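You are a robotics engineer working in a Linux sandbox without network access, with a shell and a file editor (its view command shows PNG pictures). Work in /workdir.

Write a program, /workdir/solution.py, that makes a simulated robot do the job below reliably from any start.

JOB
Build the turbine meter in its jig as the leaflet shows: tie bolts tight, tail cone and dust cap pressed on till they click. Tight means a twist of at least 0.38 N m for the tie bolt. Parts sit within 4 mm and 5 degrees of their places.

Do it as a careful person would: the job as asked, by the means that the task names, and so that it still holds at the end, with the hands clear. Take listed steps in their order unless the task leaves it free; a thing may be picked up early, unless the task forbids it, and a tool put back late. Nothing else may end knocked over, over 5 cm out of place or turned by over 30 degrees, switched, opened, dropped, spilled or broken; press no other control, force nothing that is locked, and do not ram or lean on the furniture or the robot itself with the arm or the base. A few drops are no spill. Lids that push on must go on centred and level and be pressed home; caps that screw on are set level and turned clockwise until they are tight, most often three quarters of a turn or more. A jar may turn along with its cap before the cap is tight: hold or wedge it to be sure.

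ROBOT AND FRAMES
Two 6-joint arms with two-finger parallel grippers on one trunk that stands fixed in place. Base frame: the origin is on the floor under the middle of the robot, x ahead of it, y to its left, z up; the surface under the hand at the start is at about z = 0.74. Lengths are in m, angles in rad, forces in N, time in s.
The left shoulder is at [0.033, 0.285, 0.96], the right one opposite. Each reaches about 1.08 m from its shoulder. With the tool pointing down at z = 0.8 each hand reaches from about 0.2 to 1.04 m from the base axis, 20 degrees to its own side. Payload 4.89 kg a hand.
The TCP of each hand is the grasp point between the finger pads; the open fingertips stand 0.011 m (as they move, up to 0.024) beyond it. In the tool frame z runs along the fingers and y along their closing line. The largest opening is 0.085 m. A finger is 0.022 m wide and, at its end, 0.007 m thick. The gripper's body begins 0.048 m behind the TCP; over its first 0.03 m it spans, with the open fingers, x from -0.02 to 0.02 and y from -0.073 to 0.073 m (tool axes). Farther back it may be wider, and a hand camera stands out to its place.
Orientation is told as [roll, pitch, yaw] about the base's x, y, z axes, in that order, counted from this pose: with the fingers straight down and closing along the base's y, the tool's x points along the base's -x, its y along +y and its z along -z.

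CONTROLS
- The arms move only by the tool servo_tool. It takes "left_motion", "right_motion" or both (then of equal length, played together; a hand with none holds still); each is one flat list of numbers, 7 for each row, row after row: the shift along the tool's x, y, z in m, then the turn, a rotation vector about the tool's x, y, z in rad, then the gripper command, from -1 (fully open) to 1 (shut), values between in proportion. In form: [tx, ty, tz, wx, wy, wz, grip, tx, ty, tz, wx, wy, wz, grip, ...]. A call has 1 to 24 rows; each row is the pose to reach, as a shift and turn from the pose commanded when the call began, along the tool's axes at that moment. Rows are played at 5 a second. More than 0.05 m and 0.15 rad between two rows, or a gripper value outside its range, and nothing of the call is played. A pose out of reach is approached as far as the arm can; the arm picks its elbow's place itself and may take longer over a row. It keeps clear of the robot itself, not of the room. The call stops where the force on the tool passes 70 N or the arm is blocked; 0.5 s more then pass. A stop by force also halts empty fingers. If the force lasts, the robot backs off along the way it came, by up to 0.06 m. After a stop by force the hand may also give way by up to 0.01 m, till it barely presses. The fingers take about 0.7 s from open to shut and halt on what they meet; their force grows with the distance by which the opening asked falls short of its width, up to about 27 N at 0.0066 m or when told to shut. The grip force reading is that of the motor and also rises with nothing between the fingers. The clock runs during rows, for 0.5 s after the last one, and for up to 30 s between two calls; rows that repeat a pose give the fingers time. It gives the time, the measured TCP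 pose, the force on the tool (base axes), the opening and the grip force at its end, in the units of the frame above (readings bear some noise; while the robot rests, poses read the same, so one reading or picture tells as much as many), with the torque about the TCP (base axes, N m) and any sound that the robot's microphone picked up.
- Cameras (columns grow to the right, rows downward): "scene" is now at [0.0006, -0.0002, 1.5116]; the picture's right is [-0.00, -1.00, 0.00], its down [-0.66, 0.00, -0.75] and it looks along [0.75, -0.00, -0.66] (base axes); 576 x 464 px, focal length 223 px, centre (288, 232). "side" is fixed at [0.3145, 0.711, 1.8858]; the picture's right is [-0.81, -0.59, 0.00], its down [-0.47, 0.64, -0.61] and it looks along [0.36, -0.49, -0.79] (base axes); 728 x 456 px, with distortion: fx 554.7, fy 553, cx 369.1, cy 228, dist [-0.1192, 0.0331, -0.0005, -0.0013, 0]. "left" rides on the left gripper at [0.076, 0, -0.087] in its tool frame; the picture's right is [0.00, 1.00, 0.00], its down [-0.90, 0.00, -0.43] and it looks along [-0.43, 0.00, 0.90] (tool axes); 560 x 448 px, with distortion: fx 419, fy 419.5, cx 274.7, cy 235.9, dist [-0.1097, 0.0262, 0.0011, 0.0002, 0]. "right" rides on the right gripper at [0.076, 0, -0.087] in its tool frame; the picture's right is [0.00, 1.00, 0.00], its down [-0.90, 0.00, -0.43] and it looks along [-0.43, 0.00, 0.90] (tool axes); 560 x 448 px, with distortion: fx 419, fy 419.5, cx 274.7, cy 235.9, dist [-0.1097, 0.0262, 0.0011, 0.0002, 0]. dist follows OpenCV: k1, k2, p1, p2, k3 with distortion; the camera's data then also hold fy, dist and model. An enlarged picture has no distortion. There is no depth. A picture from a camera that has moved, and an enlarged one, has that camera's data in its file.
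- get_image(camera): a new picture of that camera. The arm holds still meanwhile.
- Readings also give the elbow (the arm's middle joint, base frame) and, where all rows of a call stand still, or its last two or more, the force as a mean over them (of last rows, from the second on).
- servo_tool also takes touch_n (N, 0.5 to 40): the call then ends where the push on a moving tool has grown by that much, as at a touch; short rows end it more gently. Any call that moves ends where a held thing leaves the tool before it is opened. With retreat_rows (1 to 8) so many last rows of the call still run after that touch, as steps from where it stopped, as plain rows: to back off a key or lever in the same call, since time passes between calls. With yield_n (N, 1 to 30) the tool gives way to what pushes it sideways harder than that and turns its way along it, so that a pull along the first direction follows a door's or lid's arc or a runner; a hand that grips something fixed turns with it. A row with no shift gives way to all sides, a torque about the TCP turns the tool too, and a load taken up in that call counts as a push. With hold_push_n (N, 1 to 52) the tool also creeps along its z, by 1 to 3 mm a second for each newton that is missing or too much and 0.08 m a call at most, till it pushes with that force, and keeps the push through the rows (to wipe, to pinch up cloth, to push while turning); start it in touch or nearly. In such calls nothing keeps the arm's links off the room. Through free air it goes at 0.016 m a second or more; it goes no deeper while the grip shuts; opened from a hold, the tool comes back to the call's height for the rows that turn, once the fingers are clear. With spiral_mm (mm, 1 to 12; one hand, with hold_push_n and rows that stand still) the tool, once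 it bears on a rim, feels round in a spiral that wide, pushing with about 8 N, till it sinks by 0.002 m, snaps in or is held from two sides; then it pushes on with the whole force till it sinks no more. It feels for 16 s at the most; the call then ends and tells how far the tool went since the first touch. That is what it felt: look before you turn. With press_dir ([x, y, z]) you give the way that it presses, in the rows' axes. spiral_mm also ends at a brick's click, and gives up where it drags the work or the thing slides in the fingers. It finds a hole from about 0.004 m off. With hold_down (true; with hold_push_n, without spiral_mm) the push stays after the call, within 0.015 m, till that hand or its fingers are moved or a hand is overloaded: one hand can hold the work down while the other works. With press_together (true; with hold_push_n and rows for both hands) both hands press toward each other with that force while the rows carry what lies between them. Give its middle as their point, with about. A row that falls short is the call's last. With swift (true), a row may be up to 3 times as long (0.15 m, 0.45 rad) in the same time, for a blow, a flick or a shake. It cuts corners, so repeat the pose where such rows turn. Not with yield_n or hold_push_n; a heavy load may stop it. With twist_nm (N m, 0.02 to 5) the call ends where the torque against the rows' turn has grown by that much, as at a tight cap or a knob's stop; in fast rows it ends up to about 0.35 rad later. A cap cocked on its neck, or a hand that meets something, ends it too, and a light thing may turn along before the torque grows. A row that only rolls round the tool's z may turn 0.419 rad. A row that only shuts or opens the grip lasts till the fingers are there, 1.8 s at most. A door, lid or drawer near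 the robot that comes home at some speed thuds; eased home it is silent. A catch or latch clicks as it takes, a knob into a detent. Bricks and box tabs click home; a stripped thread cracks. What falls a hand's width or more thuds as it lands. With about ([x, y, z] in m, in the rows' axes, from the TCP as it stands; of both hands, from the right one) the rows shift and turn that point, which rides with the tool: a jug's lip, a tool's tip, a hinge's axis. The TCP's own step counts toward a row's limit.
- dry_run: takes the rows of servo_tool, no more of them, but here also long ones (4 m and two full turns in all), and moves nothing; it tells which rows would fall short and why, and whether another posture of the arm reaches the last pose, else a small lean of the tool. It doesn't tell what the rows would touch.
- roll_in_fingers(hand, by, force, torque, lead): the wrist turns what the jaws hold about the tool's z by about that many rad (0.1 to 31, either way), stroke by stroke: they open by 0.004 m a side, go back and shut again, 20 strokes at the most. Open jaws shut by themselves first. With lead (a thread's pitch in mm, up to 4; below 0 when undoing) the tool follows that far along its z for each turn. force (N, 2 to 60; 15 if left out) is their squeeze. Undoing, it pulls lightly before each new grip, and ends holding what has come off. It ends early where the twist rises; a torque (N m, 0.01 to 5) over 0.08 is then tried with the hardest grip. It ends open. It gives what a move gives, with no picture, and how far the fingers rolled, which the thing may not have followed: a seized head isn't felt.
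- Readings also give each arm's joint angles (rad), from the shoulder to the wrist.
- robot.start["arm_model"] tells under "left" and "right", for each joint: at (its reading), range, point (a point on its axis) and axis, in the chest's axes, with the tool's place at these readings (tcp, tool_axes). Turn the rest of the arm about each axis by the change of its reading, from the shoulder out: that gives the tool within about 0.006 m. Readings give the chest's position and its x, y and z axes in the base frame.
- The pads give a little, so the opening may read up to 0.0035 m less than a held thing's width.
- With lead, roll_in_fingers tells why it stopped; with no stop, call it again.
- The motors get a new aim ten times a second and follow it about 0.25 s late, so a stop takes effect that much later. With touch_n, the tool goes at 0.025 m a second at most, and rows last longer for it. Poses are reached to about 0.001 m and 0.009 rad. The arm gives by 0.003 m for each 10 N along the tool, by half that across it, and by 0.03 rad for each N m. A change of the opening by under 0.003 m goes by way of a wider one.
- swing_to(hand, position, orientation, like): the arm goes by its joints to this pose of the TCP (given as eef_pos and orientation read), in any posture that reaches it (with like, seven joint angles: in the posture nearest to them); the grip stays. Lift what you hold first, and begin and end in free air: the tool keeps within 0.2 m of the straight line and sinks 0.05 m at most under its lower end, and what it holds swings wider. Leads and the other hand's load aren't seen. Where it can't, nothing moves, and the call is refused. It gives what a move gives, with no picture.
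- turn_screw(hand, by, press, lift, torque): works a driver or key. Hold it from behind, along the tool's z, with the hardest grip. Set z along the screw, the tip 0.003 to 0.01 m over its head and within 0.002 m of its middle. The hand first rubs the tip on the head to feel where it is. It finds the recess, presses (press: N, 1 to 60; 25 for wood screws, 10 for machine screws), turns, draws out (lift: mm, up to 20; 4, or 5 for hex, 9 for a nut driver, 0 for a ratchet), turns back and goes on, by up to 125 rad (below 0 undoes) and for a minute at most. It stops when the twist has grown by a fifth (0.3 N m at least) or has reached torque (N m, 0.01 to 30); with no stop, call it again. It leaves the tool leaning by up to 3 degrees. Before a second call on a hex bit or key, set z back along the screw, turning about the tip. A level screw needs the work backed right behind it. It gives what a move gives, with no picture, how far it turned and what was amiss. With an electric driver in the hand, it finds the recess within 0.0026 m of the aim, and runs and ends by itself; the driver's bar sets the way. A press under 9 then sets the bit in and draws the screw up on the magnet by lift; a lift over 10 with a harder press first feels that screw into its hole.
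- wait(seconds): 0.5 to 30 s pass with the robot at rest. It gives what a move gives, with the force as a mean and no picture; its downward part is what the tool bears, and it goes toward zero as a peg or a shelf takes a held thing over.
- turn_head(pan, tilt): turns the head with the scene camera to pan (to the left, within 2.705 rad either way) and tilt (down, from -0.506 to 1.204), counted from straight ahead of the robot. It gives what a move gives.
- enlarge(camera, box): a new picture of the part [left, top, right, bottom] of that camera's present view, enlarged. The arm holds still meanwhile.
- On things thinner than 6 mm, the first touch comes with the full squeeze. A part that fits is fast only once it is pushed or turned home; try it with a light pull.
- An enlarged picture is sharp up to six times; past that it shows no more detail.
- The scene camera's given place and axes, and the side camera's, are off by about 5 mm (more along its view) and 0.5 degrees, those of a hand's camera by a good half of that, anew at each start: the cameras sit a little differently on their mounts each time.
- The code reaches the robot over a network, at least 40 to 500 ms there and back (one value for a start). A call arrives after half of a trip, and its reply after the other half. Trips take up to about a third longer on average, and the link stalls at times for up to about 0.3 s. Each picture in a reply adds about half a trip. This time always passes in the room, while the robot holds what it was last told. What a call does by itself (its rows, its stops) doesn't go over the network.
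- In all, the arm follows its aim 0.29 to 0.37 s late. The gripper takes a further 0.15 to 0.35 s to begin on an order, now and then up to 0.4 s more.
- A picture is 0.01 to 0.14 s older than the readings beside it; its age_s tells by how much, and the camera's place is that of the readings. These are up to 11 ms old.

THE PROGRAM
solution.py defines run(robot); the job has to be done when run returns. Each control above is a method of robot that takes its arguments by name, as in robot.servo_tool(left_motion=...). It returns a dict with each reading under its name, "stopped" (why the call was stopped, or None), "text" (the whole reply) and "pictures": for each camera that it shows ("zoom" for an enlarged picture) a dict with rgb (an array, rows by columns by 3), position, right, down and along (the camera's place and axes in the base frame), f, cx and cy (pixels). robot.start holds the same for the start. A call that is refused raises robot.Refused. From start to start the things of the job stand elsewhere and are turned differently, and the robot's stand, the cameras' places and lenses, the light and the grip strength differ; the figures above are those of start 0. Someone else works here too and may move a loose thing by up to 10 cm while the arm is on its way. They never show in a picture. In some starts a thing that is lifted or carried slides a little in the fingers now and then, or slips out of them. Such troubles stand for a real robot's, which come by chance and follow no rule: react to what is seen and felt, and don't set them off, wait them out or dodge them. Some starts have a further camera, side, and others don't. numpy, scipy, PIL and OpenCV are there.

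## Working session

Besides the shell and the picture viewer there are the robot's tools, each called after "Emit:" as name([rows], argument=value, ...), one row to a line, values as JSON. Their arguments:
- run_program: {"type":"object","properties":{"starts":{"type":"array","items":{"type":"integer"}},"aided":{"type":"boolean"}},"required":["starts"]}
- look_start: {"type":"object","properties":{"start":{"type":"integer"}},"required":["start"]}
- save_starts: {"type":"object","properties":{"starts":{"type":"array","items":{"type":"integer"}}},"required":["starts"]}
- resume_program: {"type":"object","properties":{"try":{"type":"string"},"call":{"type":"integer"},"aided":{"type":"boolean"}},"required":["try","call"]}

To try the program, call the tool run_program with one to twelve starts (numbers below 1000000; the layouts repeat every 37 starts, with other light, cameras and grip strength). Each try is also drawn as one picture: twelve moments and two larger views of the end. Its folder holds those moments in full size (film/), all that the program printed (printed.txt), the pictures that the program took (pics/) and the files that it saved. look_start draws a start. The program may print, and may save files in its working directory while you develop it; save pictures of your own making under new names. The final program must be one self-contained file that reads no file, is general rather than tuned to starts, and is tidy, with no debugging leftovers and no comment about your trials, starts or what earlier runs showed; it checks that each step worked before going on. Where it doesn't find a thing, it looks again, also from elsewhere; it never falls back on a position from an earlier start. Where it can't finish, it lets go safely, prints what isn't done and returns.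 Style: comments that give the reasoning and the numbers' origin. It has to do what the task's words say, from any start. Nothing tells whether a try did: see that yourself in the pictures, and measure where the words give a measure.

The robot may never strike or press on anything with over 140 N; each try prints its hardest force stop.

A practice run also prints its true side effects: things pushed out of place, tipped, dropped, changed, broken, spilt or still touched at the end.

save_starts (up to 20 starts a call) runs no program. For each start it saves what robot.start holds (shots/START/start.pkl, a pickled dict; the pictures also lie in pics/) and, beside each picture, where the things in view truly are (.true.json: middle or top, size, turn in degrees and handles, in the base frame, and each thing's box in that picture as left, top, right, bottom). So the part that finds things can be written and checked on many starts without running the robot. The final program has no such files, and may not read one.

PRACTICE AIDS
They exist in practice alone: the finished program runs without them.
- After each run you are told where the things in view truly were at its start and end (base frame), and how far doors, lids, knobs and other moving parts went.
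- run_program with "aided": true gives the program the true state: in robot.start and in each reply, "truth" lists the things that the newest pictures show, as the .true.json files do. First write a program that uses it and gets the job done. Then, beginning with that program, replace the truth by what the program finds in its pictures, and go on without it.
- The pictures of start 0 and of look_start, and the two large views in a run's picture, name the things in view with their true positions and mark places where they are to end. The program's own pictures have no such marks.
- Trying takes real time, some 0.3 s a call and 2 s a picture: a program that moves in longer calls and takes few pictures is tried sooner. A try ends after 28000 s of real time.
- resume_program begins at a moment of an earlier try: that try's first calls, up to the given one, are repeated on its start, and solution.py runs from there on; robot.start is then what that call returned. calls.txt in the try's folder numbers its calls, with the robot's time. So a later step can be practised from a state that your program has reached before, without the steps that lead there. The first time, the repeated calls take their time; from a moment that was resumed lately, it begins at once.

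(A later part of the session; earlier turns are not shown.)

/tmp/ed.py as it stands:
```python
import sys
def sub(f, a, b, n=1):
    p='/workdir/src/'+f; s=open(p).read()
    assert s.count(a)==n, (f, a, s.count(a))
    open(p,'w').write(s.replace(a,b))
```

Emit:
run_program(starts=[13,14,15,17,19,21,23,37,38,40,45,59])

```text
start 13: the program ran to its end; ended at 2128 s after 895 calls; force stops 0; side effects: none; picture: runs/020_start13/film.png
truly, at the start (base frame, m): green gasket middle [0.705, 0.105, 0.759], turned -90.0 degrees; green gasket middle [0.705, 0.023, 0.759], turned -90.0 degrees; green gasket middle [0.787, 0.105, 0.759], turned -90.0 degrees; green gasket middle [0.787, 0.023, 0.759], turned -90.0 degrees; inlet spool middle [0.647, 0.222, 0.767], turned 88.0 degrees; flow straightener middle [0.74, -0.273, 0.763], turned -12.0 degrees; shaft carrier middle [0.747, 0.235, 0.78], turned 38.0 degrees; ball bearing middle [0.848, -0.286, 0.752], turned 74.0 degrees; ball bearing middle [0.945, -0.249, 0.752], turned 124.0 degrees; rotor middle [0.753, -0.343, 0.755], turned -35.0 degrees; clear housing middle [0.67, -0.393, 0.778], turned -54.0 degrees; pick-up collar middle [0.778, -0.521, 0.747], turned 105.0 degrees; outlet flange middle [0.915, 0.217, 0.766], turned -178.0 degrees; tail cone middle [0.635, -0.26, 0.749], turned -173.0 degrees; tie bolt middle [0.835, -0.33, 0.817], turned -90.0 degrees; tie bolt middle [0.835, -0.375, 0.817], turned -90.0 degrees
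truly, at the end (base frame, m): green gasket middle [0.786, -0.096, 0.816], turned -106.0 degrees; green gasket middle [0.785, -0.095, 0.764], turned -106.0 degrees; green gasket middle [0.786, -0.094, 0.87], turned -105.0 degrees; green gasket middle [0.786, -0.096, 0.798], turned -106.0 degrees; inlet spool middle [0.786, -0.095, 0.786], turned 57.0 degrees; flow straightener middle [0.786, -0.095, 0.791], turned 3.0 degrees; shaft carrier middle [0.786, -0.095, 0.832], turned 96.0 degrees; ball bearing middle [0.786, -0.095, 0.83], turned 54.0 degrees; ball bearing middle [0.786, -0.095, 0.852], turned 138.0 degrees; rotor middle [0.786, -0.095, 0.841], turned -20.0 degrees; clear housing middle [0.786, -0.095, 0.848], turned -25.0 degrees; pick-up collar middle [0.777, -0.095, 0.835], turned -91.0 degrees; outlet flange middle [0.78, -0.104, 0.89], turned 149.0 degrees; tail cone middle [0.786, -0.095, 0.865], turned -153.0 degrees; tie bolt middle [0.828, -0.095, 0.823], turned -32.0 degrees; tie bolt middle [0.764, -0.057, 0.823], turned -93.0 degrees
done 2128

start 14: the program ran to its end; ended at 333 s after 127 calls; force stops 0; side effects: none; picture: runs/020_start14/film.png
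truly, at the start (base frame, m): green gasket middle [0.755, 0.205, 0.759], turned -90.0 degrees; green gasket middle [0.755, 0.123, 0.759], turned -90.0 degrees; green gasket middle [0.837, 0.205, 0.759], turned -90.0 degrees; green gasket middle [0.837, 0.123, 0.759], turned -90.0 degrees; inlet spool middle [0.698, 0.28, 0.767], turned 93.0 degrees; flow straightener middle [0.707, 0.054, 0.763], turned 72.0 degrees; shaft carrier middle [0.953, 0.186, 0.78], turned 14.0 degrees; ball bearing middle [1.003, 0.11, 0.752], turned 34.0 degrees; ball bearing middle [0.805, 0.26, 0.752], turned -138.0 degrees; rotor middle [0.802, -0.127, 0.755], turned -73.0 degrees; clear housing middle [0.784, -0.413, 0.77], turned 120.0 degrees; pick-up collar middle [0.813, -0.281, 0.755], turned -77.0 degrees; outlet flange middle [0.976, 0.329, 0.766], turned 113.0 degrees; tail cone middle [0.929, -0.209, 0.757], turned 107.0 degrees; tie bolt middle [0.885, -0.23, 0.817], turned -90.0 degrees; tie bolt middle [0.885, -0.275, 0.817], turned -90.0 degrees
truly, at the end (base frame, m): green gasket middle [0.755, 0.205, 0.759], turned -90.0 degrees; green gasket middle [0.835, 0.005, 0.764], turned -105.0 degrees; green gasket middle [0.837, 0.205, 0.759], turned -90.0 degrees; green gasket middle [0.836, 0.005, 0.798], turned -90.0 degrees; inlet spool middle [0.835, 0.005, 0.786], turned 80.0 degrees; flow straightener middle [0.835, 0.005, 0.791], turned 56.0 degrees; shaft carrier middle [0.836, 0.005, 0.832], turned -1.0 degrees; ball bearing middle [1.003, 0.11, 0.752], turned 34.0 degrees; ball bearing middle [0.805, 0.26, 0.752], turned -138.0 degrees; rotor middle [0.802, -0.127, 0.755], turned -73.0 degrees; clear housing middle [0.784, -0.413, 0.77], turned 120.0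 degrees; pick-up collar middle [0.813, -0.281, 0.755], turned -77.0 degrees; outlet flange middle [0.976, 0.329, 0.766], turned 113.0 degrees; tail cone middle [0.929, -0.209, 0.757], turned 107.0 degrees; tie bolt middle [0.885, -0.23, 0.817], turned -90.0 degrees; tie bolt middle [0.885, -0.275, 0.817], turned -90.0 degrees
FAILED fit the bearing the bearing lies where no hand can take it
done 333

start 15: the program ran to its end; ended at 2839 s after 977 calls; force stops 0; side effects: none; picture: runs/020_start15/film.png
truly, at the start (base frame, m): green gasket middle [0.805, 0.105, 0.759], turned -90.0 degrees; green gasket middle [0.805, 0.023, 0.759], turned -90.0 degrees; green gasket middle [0.887, 0.105, 0.759], turned -90.0 degrees; green gasket middle [0.887, 0.023, 0.759], turned -90.0 degrees; inlet spool middle [0.777, 0.202, 0.768], turned 136.0 degrees; flow straightener middle [0.797, -0.081, 0.763], turned 157.0 degrees; shaft carrier middle [0.879, 0.174, 0.78], turned 171.0 degrees; ball bearing middle [1.007, -0.232, 0.752], turned 7.0 degrees; ball bearing middle [0.746, 0.002, 0.744], turned -43.0 degrees; rotor middle [1.03, -0.057, 0.755], turned 125.0 degrees; clear housing middle [0.791, -0.321, 0.778], turned 96.0 degrees; pick-up collar middle [0.946, -0.514, 0.747], turned 125.0 degrees; outlet flange middle [0.83, 0.316, 0.761], turned -85.0 degrees; tail cone middle [0.745, 0.099, 0.749], turned -161.0 degrees; tie bolt middle [0.935, -0.33, 0.817], turned -90.0 degrees; tie bolt middle [0.935, -0.375, 0.817], turned -90.0 degrees
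truly, at the end (base frame, m): green gasket middle [0.884, -0.094, 0.816], turned -106.0 degrees; green gasket middle [0.884, -0.095, 0.764], turned -88.0 degrees; green gasket middle [0.885, -0.094, 0.87], turned -106.0 degrees; green gasket middle [0.884, -0.094, 0.798], turned -102.0 degrees; inlet spool middle [0.884, -0.095, 0.786], turned 122.0 degrees; flow straightener middle [0.884, -0.094, 0.791], turned 163.0 degrees; shaft carrier middle [0.885, -0.094, 0.832], turned 161.0 degrees; ball bearing middle [0.885, -0.094, 0.852], turned 5.0 degrees; ball bearing middle [0.885, -0.094, 0.83], turned -124.0 degrees; rotor middle [0.885, -0.094, 0.841], turned 95.0 degrees; clear housing middle [0.885, -0.094, 0.848], turned 110.0 degrees; pick-up collar middle [0.875, -0.094, 0.835], turned -90.0 degrees; outlet flange middle [0.895, -0.094, 0.89], turned -90.0 degrees; tail cone middle [0.885, -0.094, 0.865], turned 109.0 degrees; tie bolt middle [0.927, -0.095, 0.823], turned -64.0 degrees; tie bolt middle [0.863, -0.058, 0.827], turned -65.0 degrees
FAILED tighten the tie bolts the hex key can't be found
done 2839

start 17: the program ran to its end; ended at 2595 s after 1097 calls; force stops 0; side effects: none; picture: runs/020_start17/film.png
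truly, at the start (base frame, m): green gasket middle [0.755, 0.055, 0.759], turned -90.0 degrees; green gasket middle [0.755, -0.027, 0.759], turned -90.0 degrees; green gasket middle [0.837, 0.055, 0.759], turned -90.0 degrees; green gasket middle [0.837, -0.027, 0.759], turned -90.0 degrees; inlet spool middle [0.768, 0.228, 0.765], turned 141.0 degrees; flow straightener middle [0.946, -0.145, 0.763], turned -145.0 degrees; shaft carrier middle [0.906, 0.047, 0.78], turned 76.0 degrees; ball bearing middle [0.763, -0.182, 0.752], turned 54.0 degrees; ball bearing middle [0.974, -0.427, 0.752], turned -47.0 degrees; rotor middle [0.695, -0.3, 0.751], turned -21.0 degrees; clear housing middle [0.798, -0.326, 0.778], turned 31.0 degrees; pick-up collar middle [0.801, -0.583, 0.747], turned -50.0 degrees; outlet flange middle [0.917, 0.244, 0.763], turned -11.0 degrees; tail cone middle [0.72, -0.083, 0.757], turned 147.0 degrees; tie bolt middle [0.885, -0.38, 0.817], turned -90.0 degrees; tie bolt middle [0.885, -0.425, 0.817], turned -90.0 degrees
truly, at the end (base frame, m): green gasket middle [0.835, -0.144, 0.816], turned -105.0 degrees; green gasket middle [0.834, -0.145, 0.764], turned -91.0 degrees; green gasket middle [0.835, -0.145, 0.87], turned -106.0 degrees; green gasket middle [0.835, -0.145, 0.798], turned -91.0 degrees; inlet spool middle [0.835, -0.145, 0.786], turned 109.0 degrees; flow straightener middle [0.835, -0.145, 0.791], turned -147.0 degrees; shaft carrier middle [0.835, -0.145, 0.832], turned 60.0 degrees; ball bearing middle [0.835, -0.145, 0.83], turned 59.0 degrees; ball bearing middle [0.835, -0.145, 0.852], turned 60.0 degrees; rotor middle [0.835, -0.145, 0.841], turned -6.0 degrees; clear housing middle [0.835, -0.145, 0.848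], turned 45.0 degrees; pick-up collar middle [0.825, -0.144, 0.835], turned -91.0 degrees; outlet flange middle [0.846, -0.145, 0.89], turned -91.0 degrees; tail cone middle [0.835, -0.145, 0.865], turned 149.0 degrees; tie bolt middle [0.878, -0.146, 0.823], turned -65.0 degrees; tie bolt middle [0.814, -0.108, 0.823], turned -93.0 degrees
done 2594

start 19: the program ran to its end; ended at 2637 s after 1137 calls; force stops 0; side effects: none; picture: runs/020_start19/film.png
truly, at the start (base frame, m): green gasket middle [0.705, 0.155, 0.759], turned -90.0 degrees; green gasket middle [0.705, 0.073, 0.759], turned -90.0 degrees; green gasket middle [0.787, 0.155, 0.759], turned -90.0 degrees; green gasket middle [0.787, 0.073, 0.759], turned -90.0 degrees; inlet spool middle [0.716, 0.386, 0.76], turned 25.0 degrees; flow straightener middle [0.906, 0.1, 0.763], turned -147.0 degrees; shaft carrier middle [0.74, 0.292, 0.78], turned 142.0 degrees; ball bearing middle [0.726, 0.222, 0.752], turned -175.0 degrees; ball bearing middle [0.648, 0.187, 0.748], turned 89.0 degrees; rotor middle [0.753, -0.187, 0.755], turned 44.0 degrees; clear housing middle [0.692, -0.269, 0.778], turned 96.0 degrees; pick-up collar middle [0.758, -0.457, 0.747], turned 149.0 degrees; outlet flange middle [0.894, 0.256, 0.766], turned -144.0 degrees; tail cone middle [0.83, -0.219, 0.757], turned 174.0 degrees; tie bolt middle [0.835, -0.28, 0.817], turned -90.0 degrees; tie bolt middle [0.835, -0.325, 0.817], turned -90.0 degrees
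truly, at the end (base frame, m): green gasket middle [0.786, -0.044, 0.816], turned -107.0 degrees; green gasket middle [0.785, -0.045, 0.764], turned -106.0 degrees; green gasket middle [0.785, -0.044, 0.87], turned -107.0 degrees; green gasket middle [0.786, -0.044, 0.798], turned -107.0 degrees; inlet spool middle [0.785, -0.045, 0.786], turned -21.0 degrees; flow straightener middle [0.785, -0.044, 0.791], turned -163.0 degrees; shaft carrier middle [0.785, -0.045, 0.832], turned -174.0 degrees; ball bearing middle [0.785, -0.044, 0.83], turned 156.0 degrees; ball bearing middle [0.785, -0.044, 0.852], turned 121.0 degrees; rotor middle [0.785, -0.044, 0.841], turned 31.0 degrees; clear housing middle [0.785, -0.044, 0.848], turned 110.0 degrees; pick-up collar middle [0.775, -0.044, 0.835], turned -90.0 degrees; outlet flange middle [0.78, -0.054, 0.89], turned 149.0 degrees; tail cone middle [0.785, -0.044, 0.865], turned -126.0 degrees; tie bolt middle [0.828, -0.046, 0.823], turned -62.0 degrees; tie bolt middle [0.764, -0.008, 0.823], turned -94.0 degrees
done 2636

start 21: the program ran to its end; ended at 1180 s after 420 calls; force stops 0; side effects: tm inlet was pushed out of place; picture: runs/020_start21/film.png
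truly, at the start (base frame, m): green gasket middle [0.755, 0.205, 0.759], turned -90.0 degrees; green gasket middle [0.755, 0.123, 0.759], turned -90.0 degrees; green gasket middle [0.837, 0.205, 0.759], turned -90.0 degrees; green gasket middle [0.837, 0.123, 0.759], turned -90.0 degrees; inlet spool middle [0.723, 0.28, 0.768], turned -136.0 degrees; flow straightener middle [0.818, 0.283, 0.763], turned 160.0 degrees; shaft carrier middle [0.772, 0.454, 0.772], turned -114.0 degrees; ball bearing middle [0.931, 0.165, 0.752], turned 38.0 degrees; ball bearing middle [0.876, 0.265, 0.752], turned 59.0 degrees; rotor middle [0.865, -0.112, 0.755], turned -23.0 degrees; clear housing middle [0.957, -0.121, 0.778], turned -139.0 degrees; pick-up collar middle [0.754, -0.369, 0.753], turned 17.0 degrees; outlet flange middle [0.965, 0.318, 0.766], turned -172.0 degrees; tail cone middle [0.782, -0.003, 0.757], turned 89.0 degrees; tie bolt middle [0.885, -0.23, 0.817], turned -90.0 degrees; tie bolt middle [0.885, -0.275, 0.817], turned -90.0 degrees
truly, at the end (base frame, m): green gasket middle [0.715, -0.209, 0.816], turned -157.0 degrees; green gasket middle [0.714, -0.209, 0.764], turned -156.0 degrees; green gasket middle [0.714, -0.209, 0.87], turned -157.0 degrees; green gasket middle [0.714, -0.209, 0.798], turned -141.0 degrees; inlet spool middle [0.714, -0.209, 0.786], turned 158.0 degrees; flow straightener middle [0.714, -0.209, 0.791], turned 94.0 degrees; shaft carrier middle [0.714, -0.209, 0.832], turned -121.0 degrees; ball bearing middle [0.715, -0.209, 0.852], turned -60.0 degrees; ball bearing middle [0.715, -0.209, 0.83], turned -7.0 degrees; rotor middle [0.715, -0.209, 0.841], turned -79.0 degrees; clear housing middle [0.714, -0.209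, 0.848], turned 169.0 degrees; pick-up collar middle [0.709, -0.201, 0.835], turned -143.0 degrees; outlet flange middle [0.704, -0.211, 0.89], turned 99.0 degrees; tail cone middle [0.714, -0.209, 0.865], turned 37.0 degrees; tie bolt middle [0.741, -0.243, 0.83], turned -141.0 degrees; tie bolt middle [0.729, -0.17, 0.83], turned -81.0 degrees
FAILED set a tie bolt the tie bolt lies where no hand can take it
done 1180

start 23: the program ran to its end; ended at 1321 s after 466 calls; force stops 0; side effects: none; picture: runs/020_start23/film.png
truly, at the start (base frame, m): green gasket middle [0.705, 0.155, 0.759], turned -90.0 degrees; green gasket middle [0.705, 0.073, 0.759], turned -90.0 degrees; green gasket middle [0.787, 0.155, 0.759], turned -90.0 degrees; green gasket middle [0.787, 0.073, 0.759], turned -90.0 degrees; inlet spool middle [0.638, 0.294, 0.765], turned 147.0 degrees; flow straightener middle [0.718, 0.305, 0.763], turned 167.0 degrees; shaft carrier middle [0.66, -0.013, 0.78], turned 50.0 degrees; ball bearing middle [0.96, 0.049, 0.748], turned 88.0 degrees; ball bearing middle [0.866, -0.125, 0.752], turned -114.0 degrees; rotor middle [0.746, -0.467, 0.747], turned -156.0 degrees; clear housing middle [0.685, -0.109, 0.778], turned -12.0 degrees; pick-up collar middle [0.681, -0.341, 0.755], turned 75.0 degrees; outlet flange middle [0.909, 0.312, 0.767], turned -134.0 degrees; tail cone middle [0.918, -0.1, 0.757], turned -107.0 degrees; tie bolt middle [0.835, -0.28, 0.817], turned -90.0 degrees; tie bolt middle [0.835, -0.325, 0.817], turned -90.0 degrees
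truly, at the end (base frame, m): green gasket middle [0.705, 0.155, 0.759], turned -90.0 degrees; green gasket middle [0.785, -0.045, 0.764], turned -103.0 degrees; green gasket middle [0.787, 0.155, 0.759], turned -90.0 degrees; green gasket middle [0.785, -0.045, 0.798], turned -101.0 degrees; inlet spool middle [0.785, -0.045, 0.786], turned 121.0 degrees; flow straightener middle [0.785, -0.046, 0.791], turned 143.0 degrees; shaft carrier middle [0.785, -0.045, 0.832], turned 127.0 degrees; ball bearing middle [0.785, -0.046, 0.852], turned -116.0 degrees; ball bearing middle [0.785, -0.046, 0.83], turned -114.0 degrees; rotor middle [0.785, -0.046, 0.841], turned -127.0 degrees; clear housing middle [0.694, -0.126, 0.778], turned -35.0 degrees; pick-up collar middle [0.681, -0.341, 0.755], turned 75.0 degrees; outlet flange middle [0.909, 0.313, 0.767], turned -134.0 degrees; tail cone middle [0.918, -0.1, 0.757], turned -107.0 degrees; tie bolt middle [0.835, -0.28, 0.817], turned -90.0 degrees; tie bolt middle [0.835, -0.325, 0.817], turned -90.0 degrees
FAILED fit the bearing the bearing can't be found
done 1320

start 37: the program ran to its end; ended at 57 s after 21 calls; force stops 0; side effects: none; picture: runs/020_start37/film.png
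truly, at the start (base frame, m): green gasket middle [0.705, 0.155, 0.759], turned -90.0 degrees; green gasket middle [0.705, 0.073, 0.759], turned -90.0 degrees; green gasket middle [0.787, 0.155, 0.759], turned -90.0 degrees; green gasket middle [0.787, 0.073, 0.759], turned -90.0 degrees; inlet spool middle [0.7, 0.297, 0.768], turned 18.0 degrees; flow straightener middle [0.909, 0.137, 0.763], turned 146.0 degrees; shaft carrier middle [0.743, 0.388, 0.772], turned -89.0 degrees; ball bearing middle [0.649, 0.23, 0.748], turned -86.0 degrees; ball bearing middle [0.798, -0.136, 0.752], turned 86.0 degrees; rotor middle [0.946, -0.182, 0.755], turned -176.0 degrees; clear housing middle [0.725, -0.229, 0.778], turned -117.0 degrees; pick-up collar middle [0.687, -0.4, 0.755], turned -162.0 degrees; outlet flange middle [0.947, 0.293, 0.766], turned 29.0 degrees; tail cone middle [0.753, -0.45, 0.749], turned -80.0 degrees; tie bolt middle [0.835, -0.28, 0.817], turned -90.0 degrees; tie bolt middle [0.835, -0.325, 0.817], turned -90.0 degrees
truly, at the end (base frame, m): green gasket middle [0.705, 0.155, 0.759], turned -90.0 degrees; green gasket middle [0.705, 0.073, 0.759], turned -90.0 degrees; green gasket middle [0.787, 0.155, 0.759], turned -90.0 degrees; green gasket middle [0.787, 0.073, 0.759], turned -90.0 degrees; inlet spool middle [0.7, 0.297, 0.768], turned 18.0 degrees; flow straightener middle [0.909, 0.137, 0.763], turned 146.0 degrees; shaft carrier middle [0.743, 0.388, 0.772], turned -89.0 degrees; ball bearing middle [0.649, 0.23, 0.748], turned -86.0 degrees; ball bearing middle [0.798, -0.136, 0.752], turned 86.0 degrees; rotor middle [0.946, -0.182, 0.755], turned -176.0 degrees; clear housing middle [0.725, -0.229, 0.778], turned -117.0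 degrees; pick-up collar middle [0.687, -0.4, 0.755], turned -162.0 degrees; outlet flange middle [0.947, 0.293, 0.766], turned 29.0 degrees; tail cone middle [0.753, -0.45, 0.749], turned -80.0 degrees; tie bolt middle [0.835, -0.28, 0.817], turned -90.0 degrees; tie bolt middle [0.835, -0.325, 0.817], turned -90.0 degrees
FAILED find the jig the jig can't be found
done 55

start 38: the program ran to its end; ended at 3119 s after 1253 calls; force stops 0; side effects: none; picture: runs/020_start38/film.png
truly, at the start (base frame, m): green gasket middle [0.755, 0.205, 0.759], turned -90.0 degrees; green gasket middle [0.755, 0.123, 0.759], turned -90.0 degrees; green gasket middle [0.837, 0.205, 0.759], turned -90.0 degrees; green gasket middle [0.837, 0.123, 0.759], turned -90.0 degrees; inlet spool middle [0.759, 0.338, 0.768], turned -109.0 degrees; flow straightener middle [0.903, -0.178, 0.763], turned -177.0 degrees; shaft carrier middle [0.846, 0.409, 0.772], turned 84.0 degrees; ball bearing middle [0.767, -0.047, 0.752], turned 65.0 degrees; ball bearing middle [0.966, -0.029, 0.752], turned -56.0 degrees; rotor middle [0.763, 0.026, 0.755], turned 3.0 degrees; clear housing middle [0.752, -0.171, 0.778], turned -102.0 degrees; pick-up collar middle [0.821, -0.303, 0.755], turned 152.0 degrees; outlet flange middle [0.956, 0.152, 0.766], turned -111.0 degrees; tail cone middle [0.812, -0.214, 0.757], turned 135.0 degrees; tie bolt middle [0.885, -0.23, 0.817], turned -90.0 degrees; tie bolt middle [0.885, -0.275, 0.817], turned -90.0 degrees
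truly, at the end (base frame, m): green gasket middle [0.834, 0.005, 0.816], turned -106.0 degrees; green gasket middle [0.835, 0.005, 0.764], turned -105.0 degrees; green gasket middle [0.834, 0.005, 0.87], turned -106.0 degrees; green gasket middle [0.835, 0.005, 0.798], turned -91.0 degrees; inlet spool middle [0.835, 0.005, 0.786], turned -151.0 degrees; flow straightener middle [0.834, 0.005, 0.791], turned -103.0 degrees; shaft carrier middle [0.834, 0.005, 0.832], turned 58.0 degrees; ball bearing middle [0.835, 0.005, 0.83], turned 65.0 degrees; ball bearing middle [0.835, 0.005, 0.852], turned -62.0 degrees; rotor middle [0.835, 0.005, 0.841], turned -7.0 degrees; clear housing middle [0.834, 0.005, 0.848], turned -89.0 degrees; pick-up collar middle [0.824, 0.005, 0.835], turned -92.0 degrees; outlet flange middle [0.845, 0.005, 0.89], turned -91.0 degrees; tail cone middle [0.834, 0.005, 0.865], turned 168.0 degrees; tie bolt middle [0.878, 0.004, 0.823], turned -80.0 degrees; tie bolt middle [0.814, 0.043, 0.823], turned -20.0 degrees
done 3119

start 40: the program ran to its end; ended at 2520 s after 913 calls; force stops 0; side effects: none; picture: runs/020_start40/film.png
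truly, at the start (base frame, m): green gasket middle [0.679, -0.318, 0.759], turned -135.0 degrees; green gasket middle [0.621, -0.376, 0.759], turned -135.0 degrees; green gasket middle [0.737, -0.376, 0.759], turned -135.0 degrees; green gasket middle [0.679, -0.434, 0.759], turned -135.0 degrees; inlet spool middle [0.726, -0.221, 0.768], turned 46.0 degrees; flow straightener middle [0.782, -0.479, 0.763], turned 136.0 degrees; shaft carrier middle [0.818, -0.275, 0.78], turned -19.0 degrees; ball bearing middle [0.424, -0.511, 0.752], turned 68.0 degrees; ball bearing middle [0.362, -0.545, 0.744], turned -64.0 degrees; rotor middle [0.548, -0.457, 0.755], turned 81.0 degrees; clear housing middle [0.285, -0.83, 0.77], turned 70.0 degrees; pick-up collar middle [0.274, -0.667, 0.755], turned 118.0 degrees; outlet flange middle [0.881, -0.353, 0.766], turned 130.0 degrees; tail cone middle [0.578, -0.693, 0.757], turned 1.0 degrees; tie bolt middle [0.463, -0.718, 0.817], turned -135.0 degrees; tie bolt middle [0.432, -0.749, 0.817], turned -135.0 degrees
truly, at the end (base frame, m): green gasket middle [0.594, -0.515, 0.816], turned -167.0 degrees; green gasket middle [0.594, -0.516, 0.764], turned -149.0 degrees; green gasket middle [0.594, -0.515, 0.87], turned -153.0 degrees; green gasket middle [0.594, -0.516, 0.798], turned -151.0 degrees; inlet spool middle [0.594, -0.516, 0.786], turned 14.0 degrees; flow straightener middle [0.594, -0.515, 0.791], turned 113.0 degrees; shaft carrier middle [0.594, -0.515, 0.832], turned -50.0 degrees; ball bearing middle [0.594, -0.515, 0.83], turned 67.0 degrees; rotor middle [0.594, -0.515, 0.841], turned 64.0 degrees; clear housing middle [0.594, -0.515, 0.848], turned 113.0 degrees; pick-up collar middle [0.588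, -0.507, 0.835], turned -140.0 degrees; outlet flange middle [0.584, -0.518, 0.89], turned 104.0 degrees; tail cone middle [0.594, -0.515, 0.865], turned 14.0 degrees; tie bolt middle [0.624, -0.547, 0.823], turned -111.0 degrees; tie bolt middle [0.606, -0.475, 0.823], turned -49.0 degrees; tie bolt middle [0.552, -0.527, 0.823], turned -110.0 degrees
done 2519

start 45: the program ran to its end; ended at 2518 s after 995 calls; force stops 0; side effects: none; picture: runs/020_start45/film.png
truly, at the start (base frame, m): green gasket middle [0.755, 0.205, 0.759], turned -90.0 degrees; green gasket middle [0.755, 0.123, 0.759], turned -90.0 degrees; green gasket middle [0.837, 0.205, 0.759], turned -90.0 degrees; green gasket middle [0.837, 0.123, 0.759], turned -90.0 degrees; inlet spool middle [0.813, 0.376, 0.766], turned 9.0 degrees; flow straightener middle [0.909, -0.078, 0.763], turned -105.0 degrees; shaft carrier middle [0.7, 0.349, 0.778], turned -164.0 degrees; ball bearing middle [0.979, 0.211, 0.752], turned 179.0 degrees; ball bearing middle [1.013, 0.28, 0.744], turned 72.0 degrees; rotor middle [0.714, -0.363, 0.752], turned -53.0 degrees; clear housing middle [0.688, -0.224, 0.775], turned -112.0 degrees; pick-up collar middle [0.955, -0.187, 0.755], turned 70.0 degrees; outlet flange middle [0.983, 0.377, 0.765], turned -106.0 degrees; tail cone middle [0.936, -0.03, 0.757], turned -166.0 degrees; tie bolt middle [0.885, -0.23, 0.817], turned -90.0 degrees; tie bolt middle [0.885, -0.275, 0.817], turned -90.0 degrees
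truly, at the end (base frame, m): green gasket middle [0.835, 0.006, 0.816], turned -106.0 degrees; green gasket middle [0.836, 0.005, 0.764], turned -106.0 degrees; green gasket middle [0.836, 0.005, 0.87], turned -106.0 degrees; green gasket middle [0.835, 0.006, 0.798], turned -91.0 degrees; inlet spool middle [0.836, 0.005, 0.786], turned -22.0 degrees; flow straightener middle [0.836, 0.005, 0.791], turned -110.0 degrees; shaft carrier middle [0.835, 0.006, 0.832], turned 134.0 degrees; ball bearing middle [0.836, 0.006, 0.852], turned 179.0 degrees; ball bearing middle [0.835, 0.006, 0.83], turned 56.0 degrees; rotor middle [0.835, 0.006, 0.841], turned 32.0 degrees; clear housing middle [0.836, 0.006, 0.848], turned -83.0 degrees; pick-up collar middle [0.826, 0.006, 0.835], turned -91.0 degrees; outlet flange middle [0.846, 0.005, 0.89], turned -90.0 degrees; tail cone middle [0.835, 0.006, 0.865], turned -166.0 degrees; tie bolt middle [0.879, 0.004, 0.823], turned -78.0 degrees; tie bolt middle [0.814, 0.042, 0.823], turned -19.0 degrees
done 2518

start 59: the program ran to its end; ended at 3558 s after 1344 calls; force stops 0; side effects: none; picture: runs/020_start59/film.png
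truly, at the start (base frame, m): green gasket middle [0.705, 0.055, 0.759], turned -90.0 degrees; green gasket middle [0.705, -0.027, 0.759], turned -90.0 degrees; green gasket middle [0.787, 0.055, 0.759], turned -90.0 degrees; green gasket middle [0.787, -0.027, 0.759], turned -90.0 degrees; inlet spool middle [0.632, -0.08, 0.764], turned -4.0 degrees; flow straightener middle [0.794, 0.193, 0.763], turned 103.0 degrees; shaft carrier middle [0.685, 0.21, 0.78], turned -23.0 degrees; ball bearing middle [0.63, -0.152, 0.744], turned -75.0 degrees; ball bearing middle [0.776, -0.221, 0.752], turned 92.0 degrees; rotor middle [0.622, -0.315, 0.747], turned 157.0 degrees; clear housing middle [0.693, -0.225, 0.778], turned -70.0 degrees; pick-up collar middle [0.863, -0.27, 0.755], turned -8.0 degrees; outlet flange middle [0.95, 0.168, 0.766], turned -75.0 degrees; tail cone middle [0.634, -0.459, 0.748], turned -89.0 degrees; tie bolt middle [0.835, -0.38, 0.817], turned -90.0 degrees; tie bolt middle [0.835, -0.425, 0.817], turned -90.0 degrees
truly, at the end (base frame, m): green gasket middle [0.785, -0.144, 0.816], turned -105.0 degrees; green gasket middle [0.785, -0.145, 0.764], turned -91.0 degrees; green gasket middle [0.785, -0.144, 0.87], turned -105.0 degrees; green gasket middle [0.785, -0.145, 0.798], turned -91.0 degrees; inlet spool middle [0.785, -0.145, 0.786], turned -4.0 degrees; flow straightener middle [0.785, -0.145, 0.791], turned 69.0 degrees; shaft carrier middle [0.785, -0.144, 0.832], turned -39.0 degrees; ball bearing middle [0.785, -0.144, 0.852], turned -77.0 degrees; ball bearing middle [0.785, -0.144, 0.83], turned 166.0 degrees; rotor middle [0.785, -0.144, 0.841], turned 178.0 degrees; clear housing middle [0.785, -0.144, 0.848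], turned -55.0 degrees; pick-up collar middle [0.775, -0.144, 0.835], turned -90.0 degrees; outlet flange middle [0.796, -0.144, 0.89], turned -91.0 degrees; tail cone middle [0.785, -0.144, 0.865], turned -136.0 degrees; tie bolt middle [0.828, -0.146, 0.823], turned -65.0 degrees; tie bolt middle [0.764, -0.107, 0.823], turned -82.0 degrees
done 3557
```

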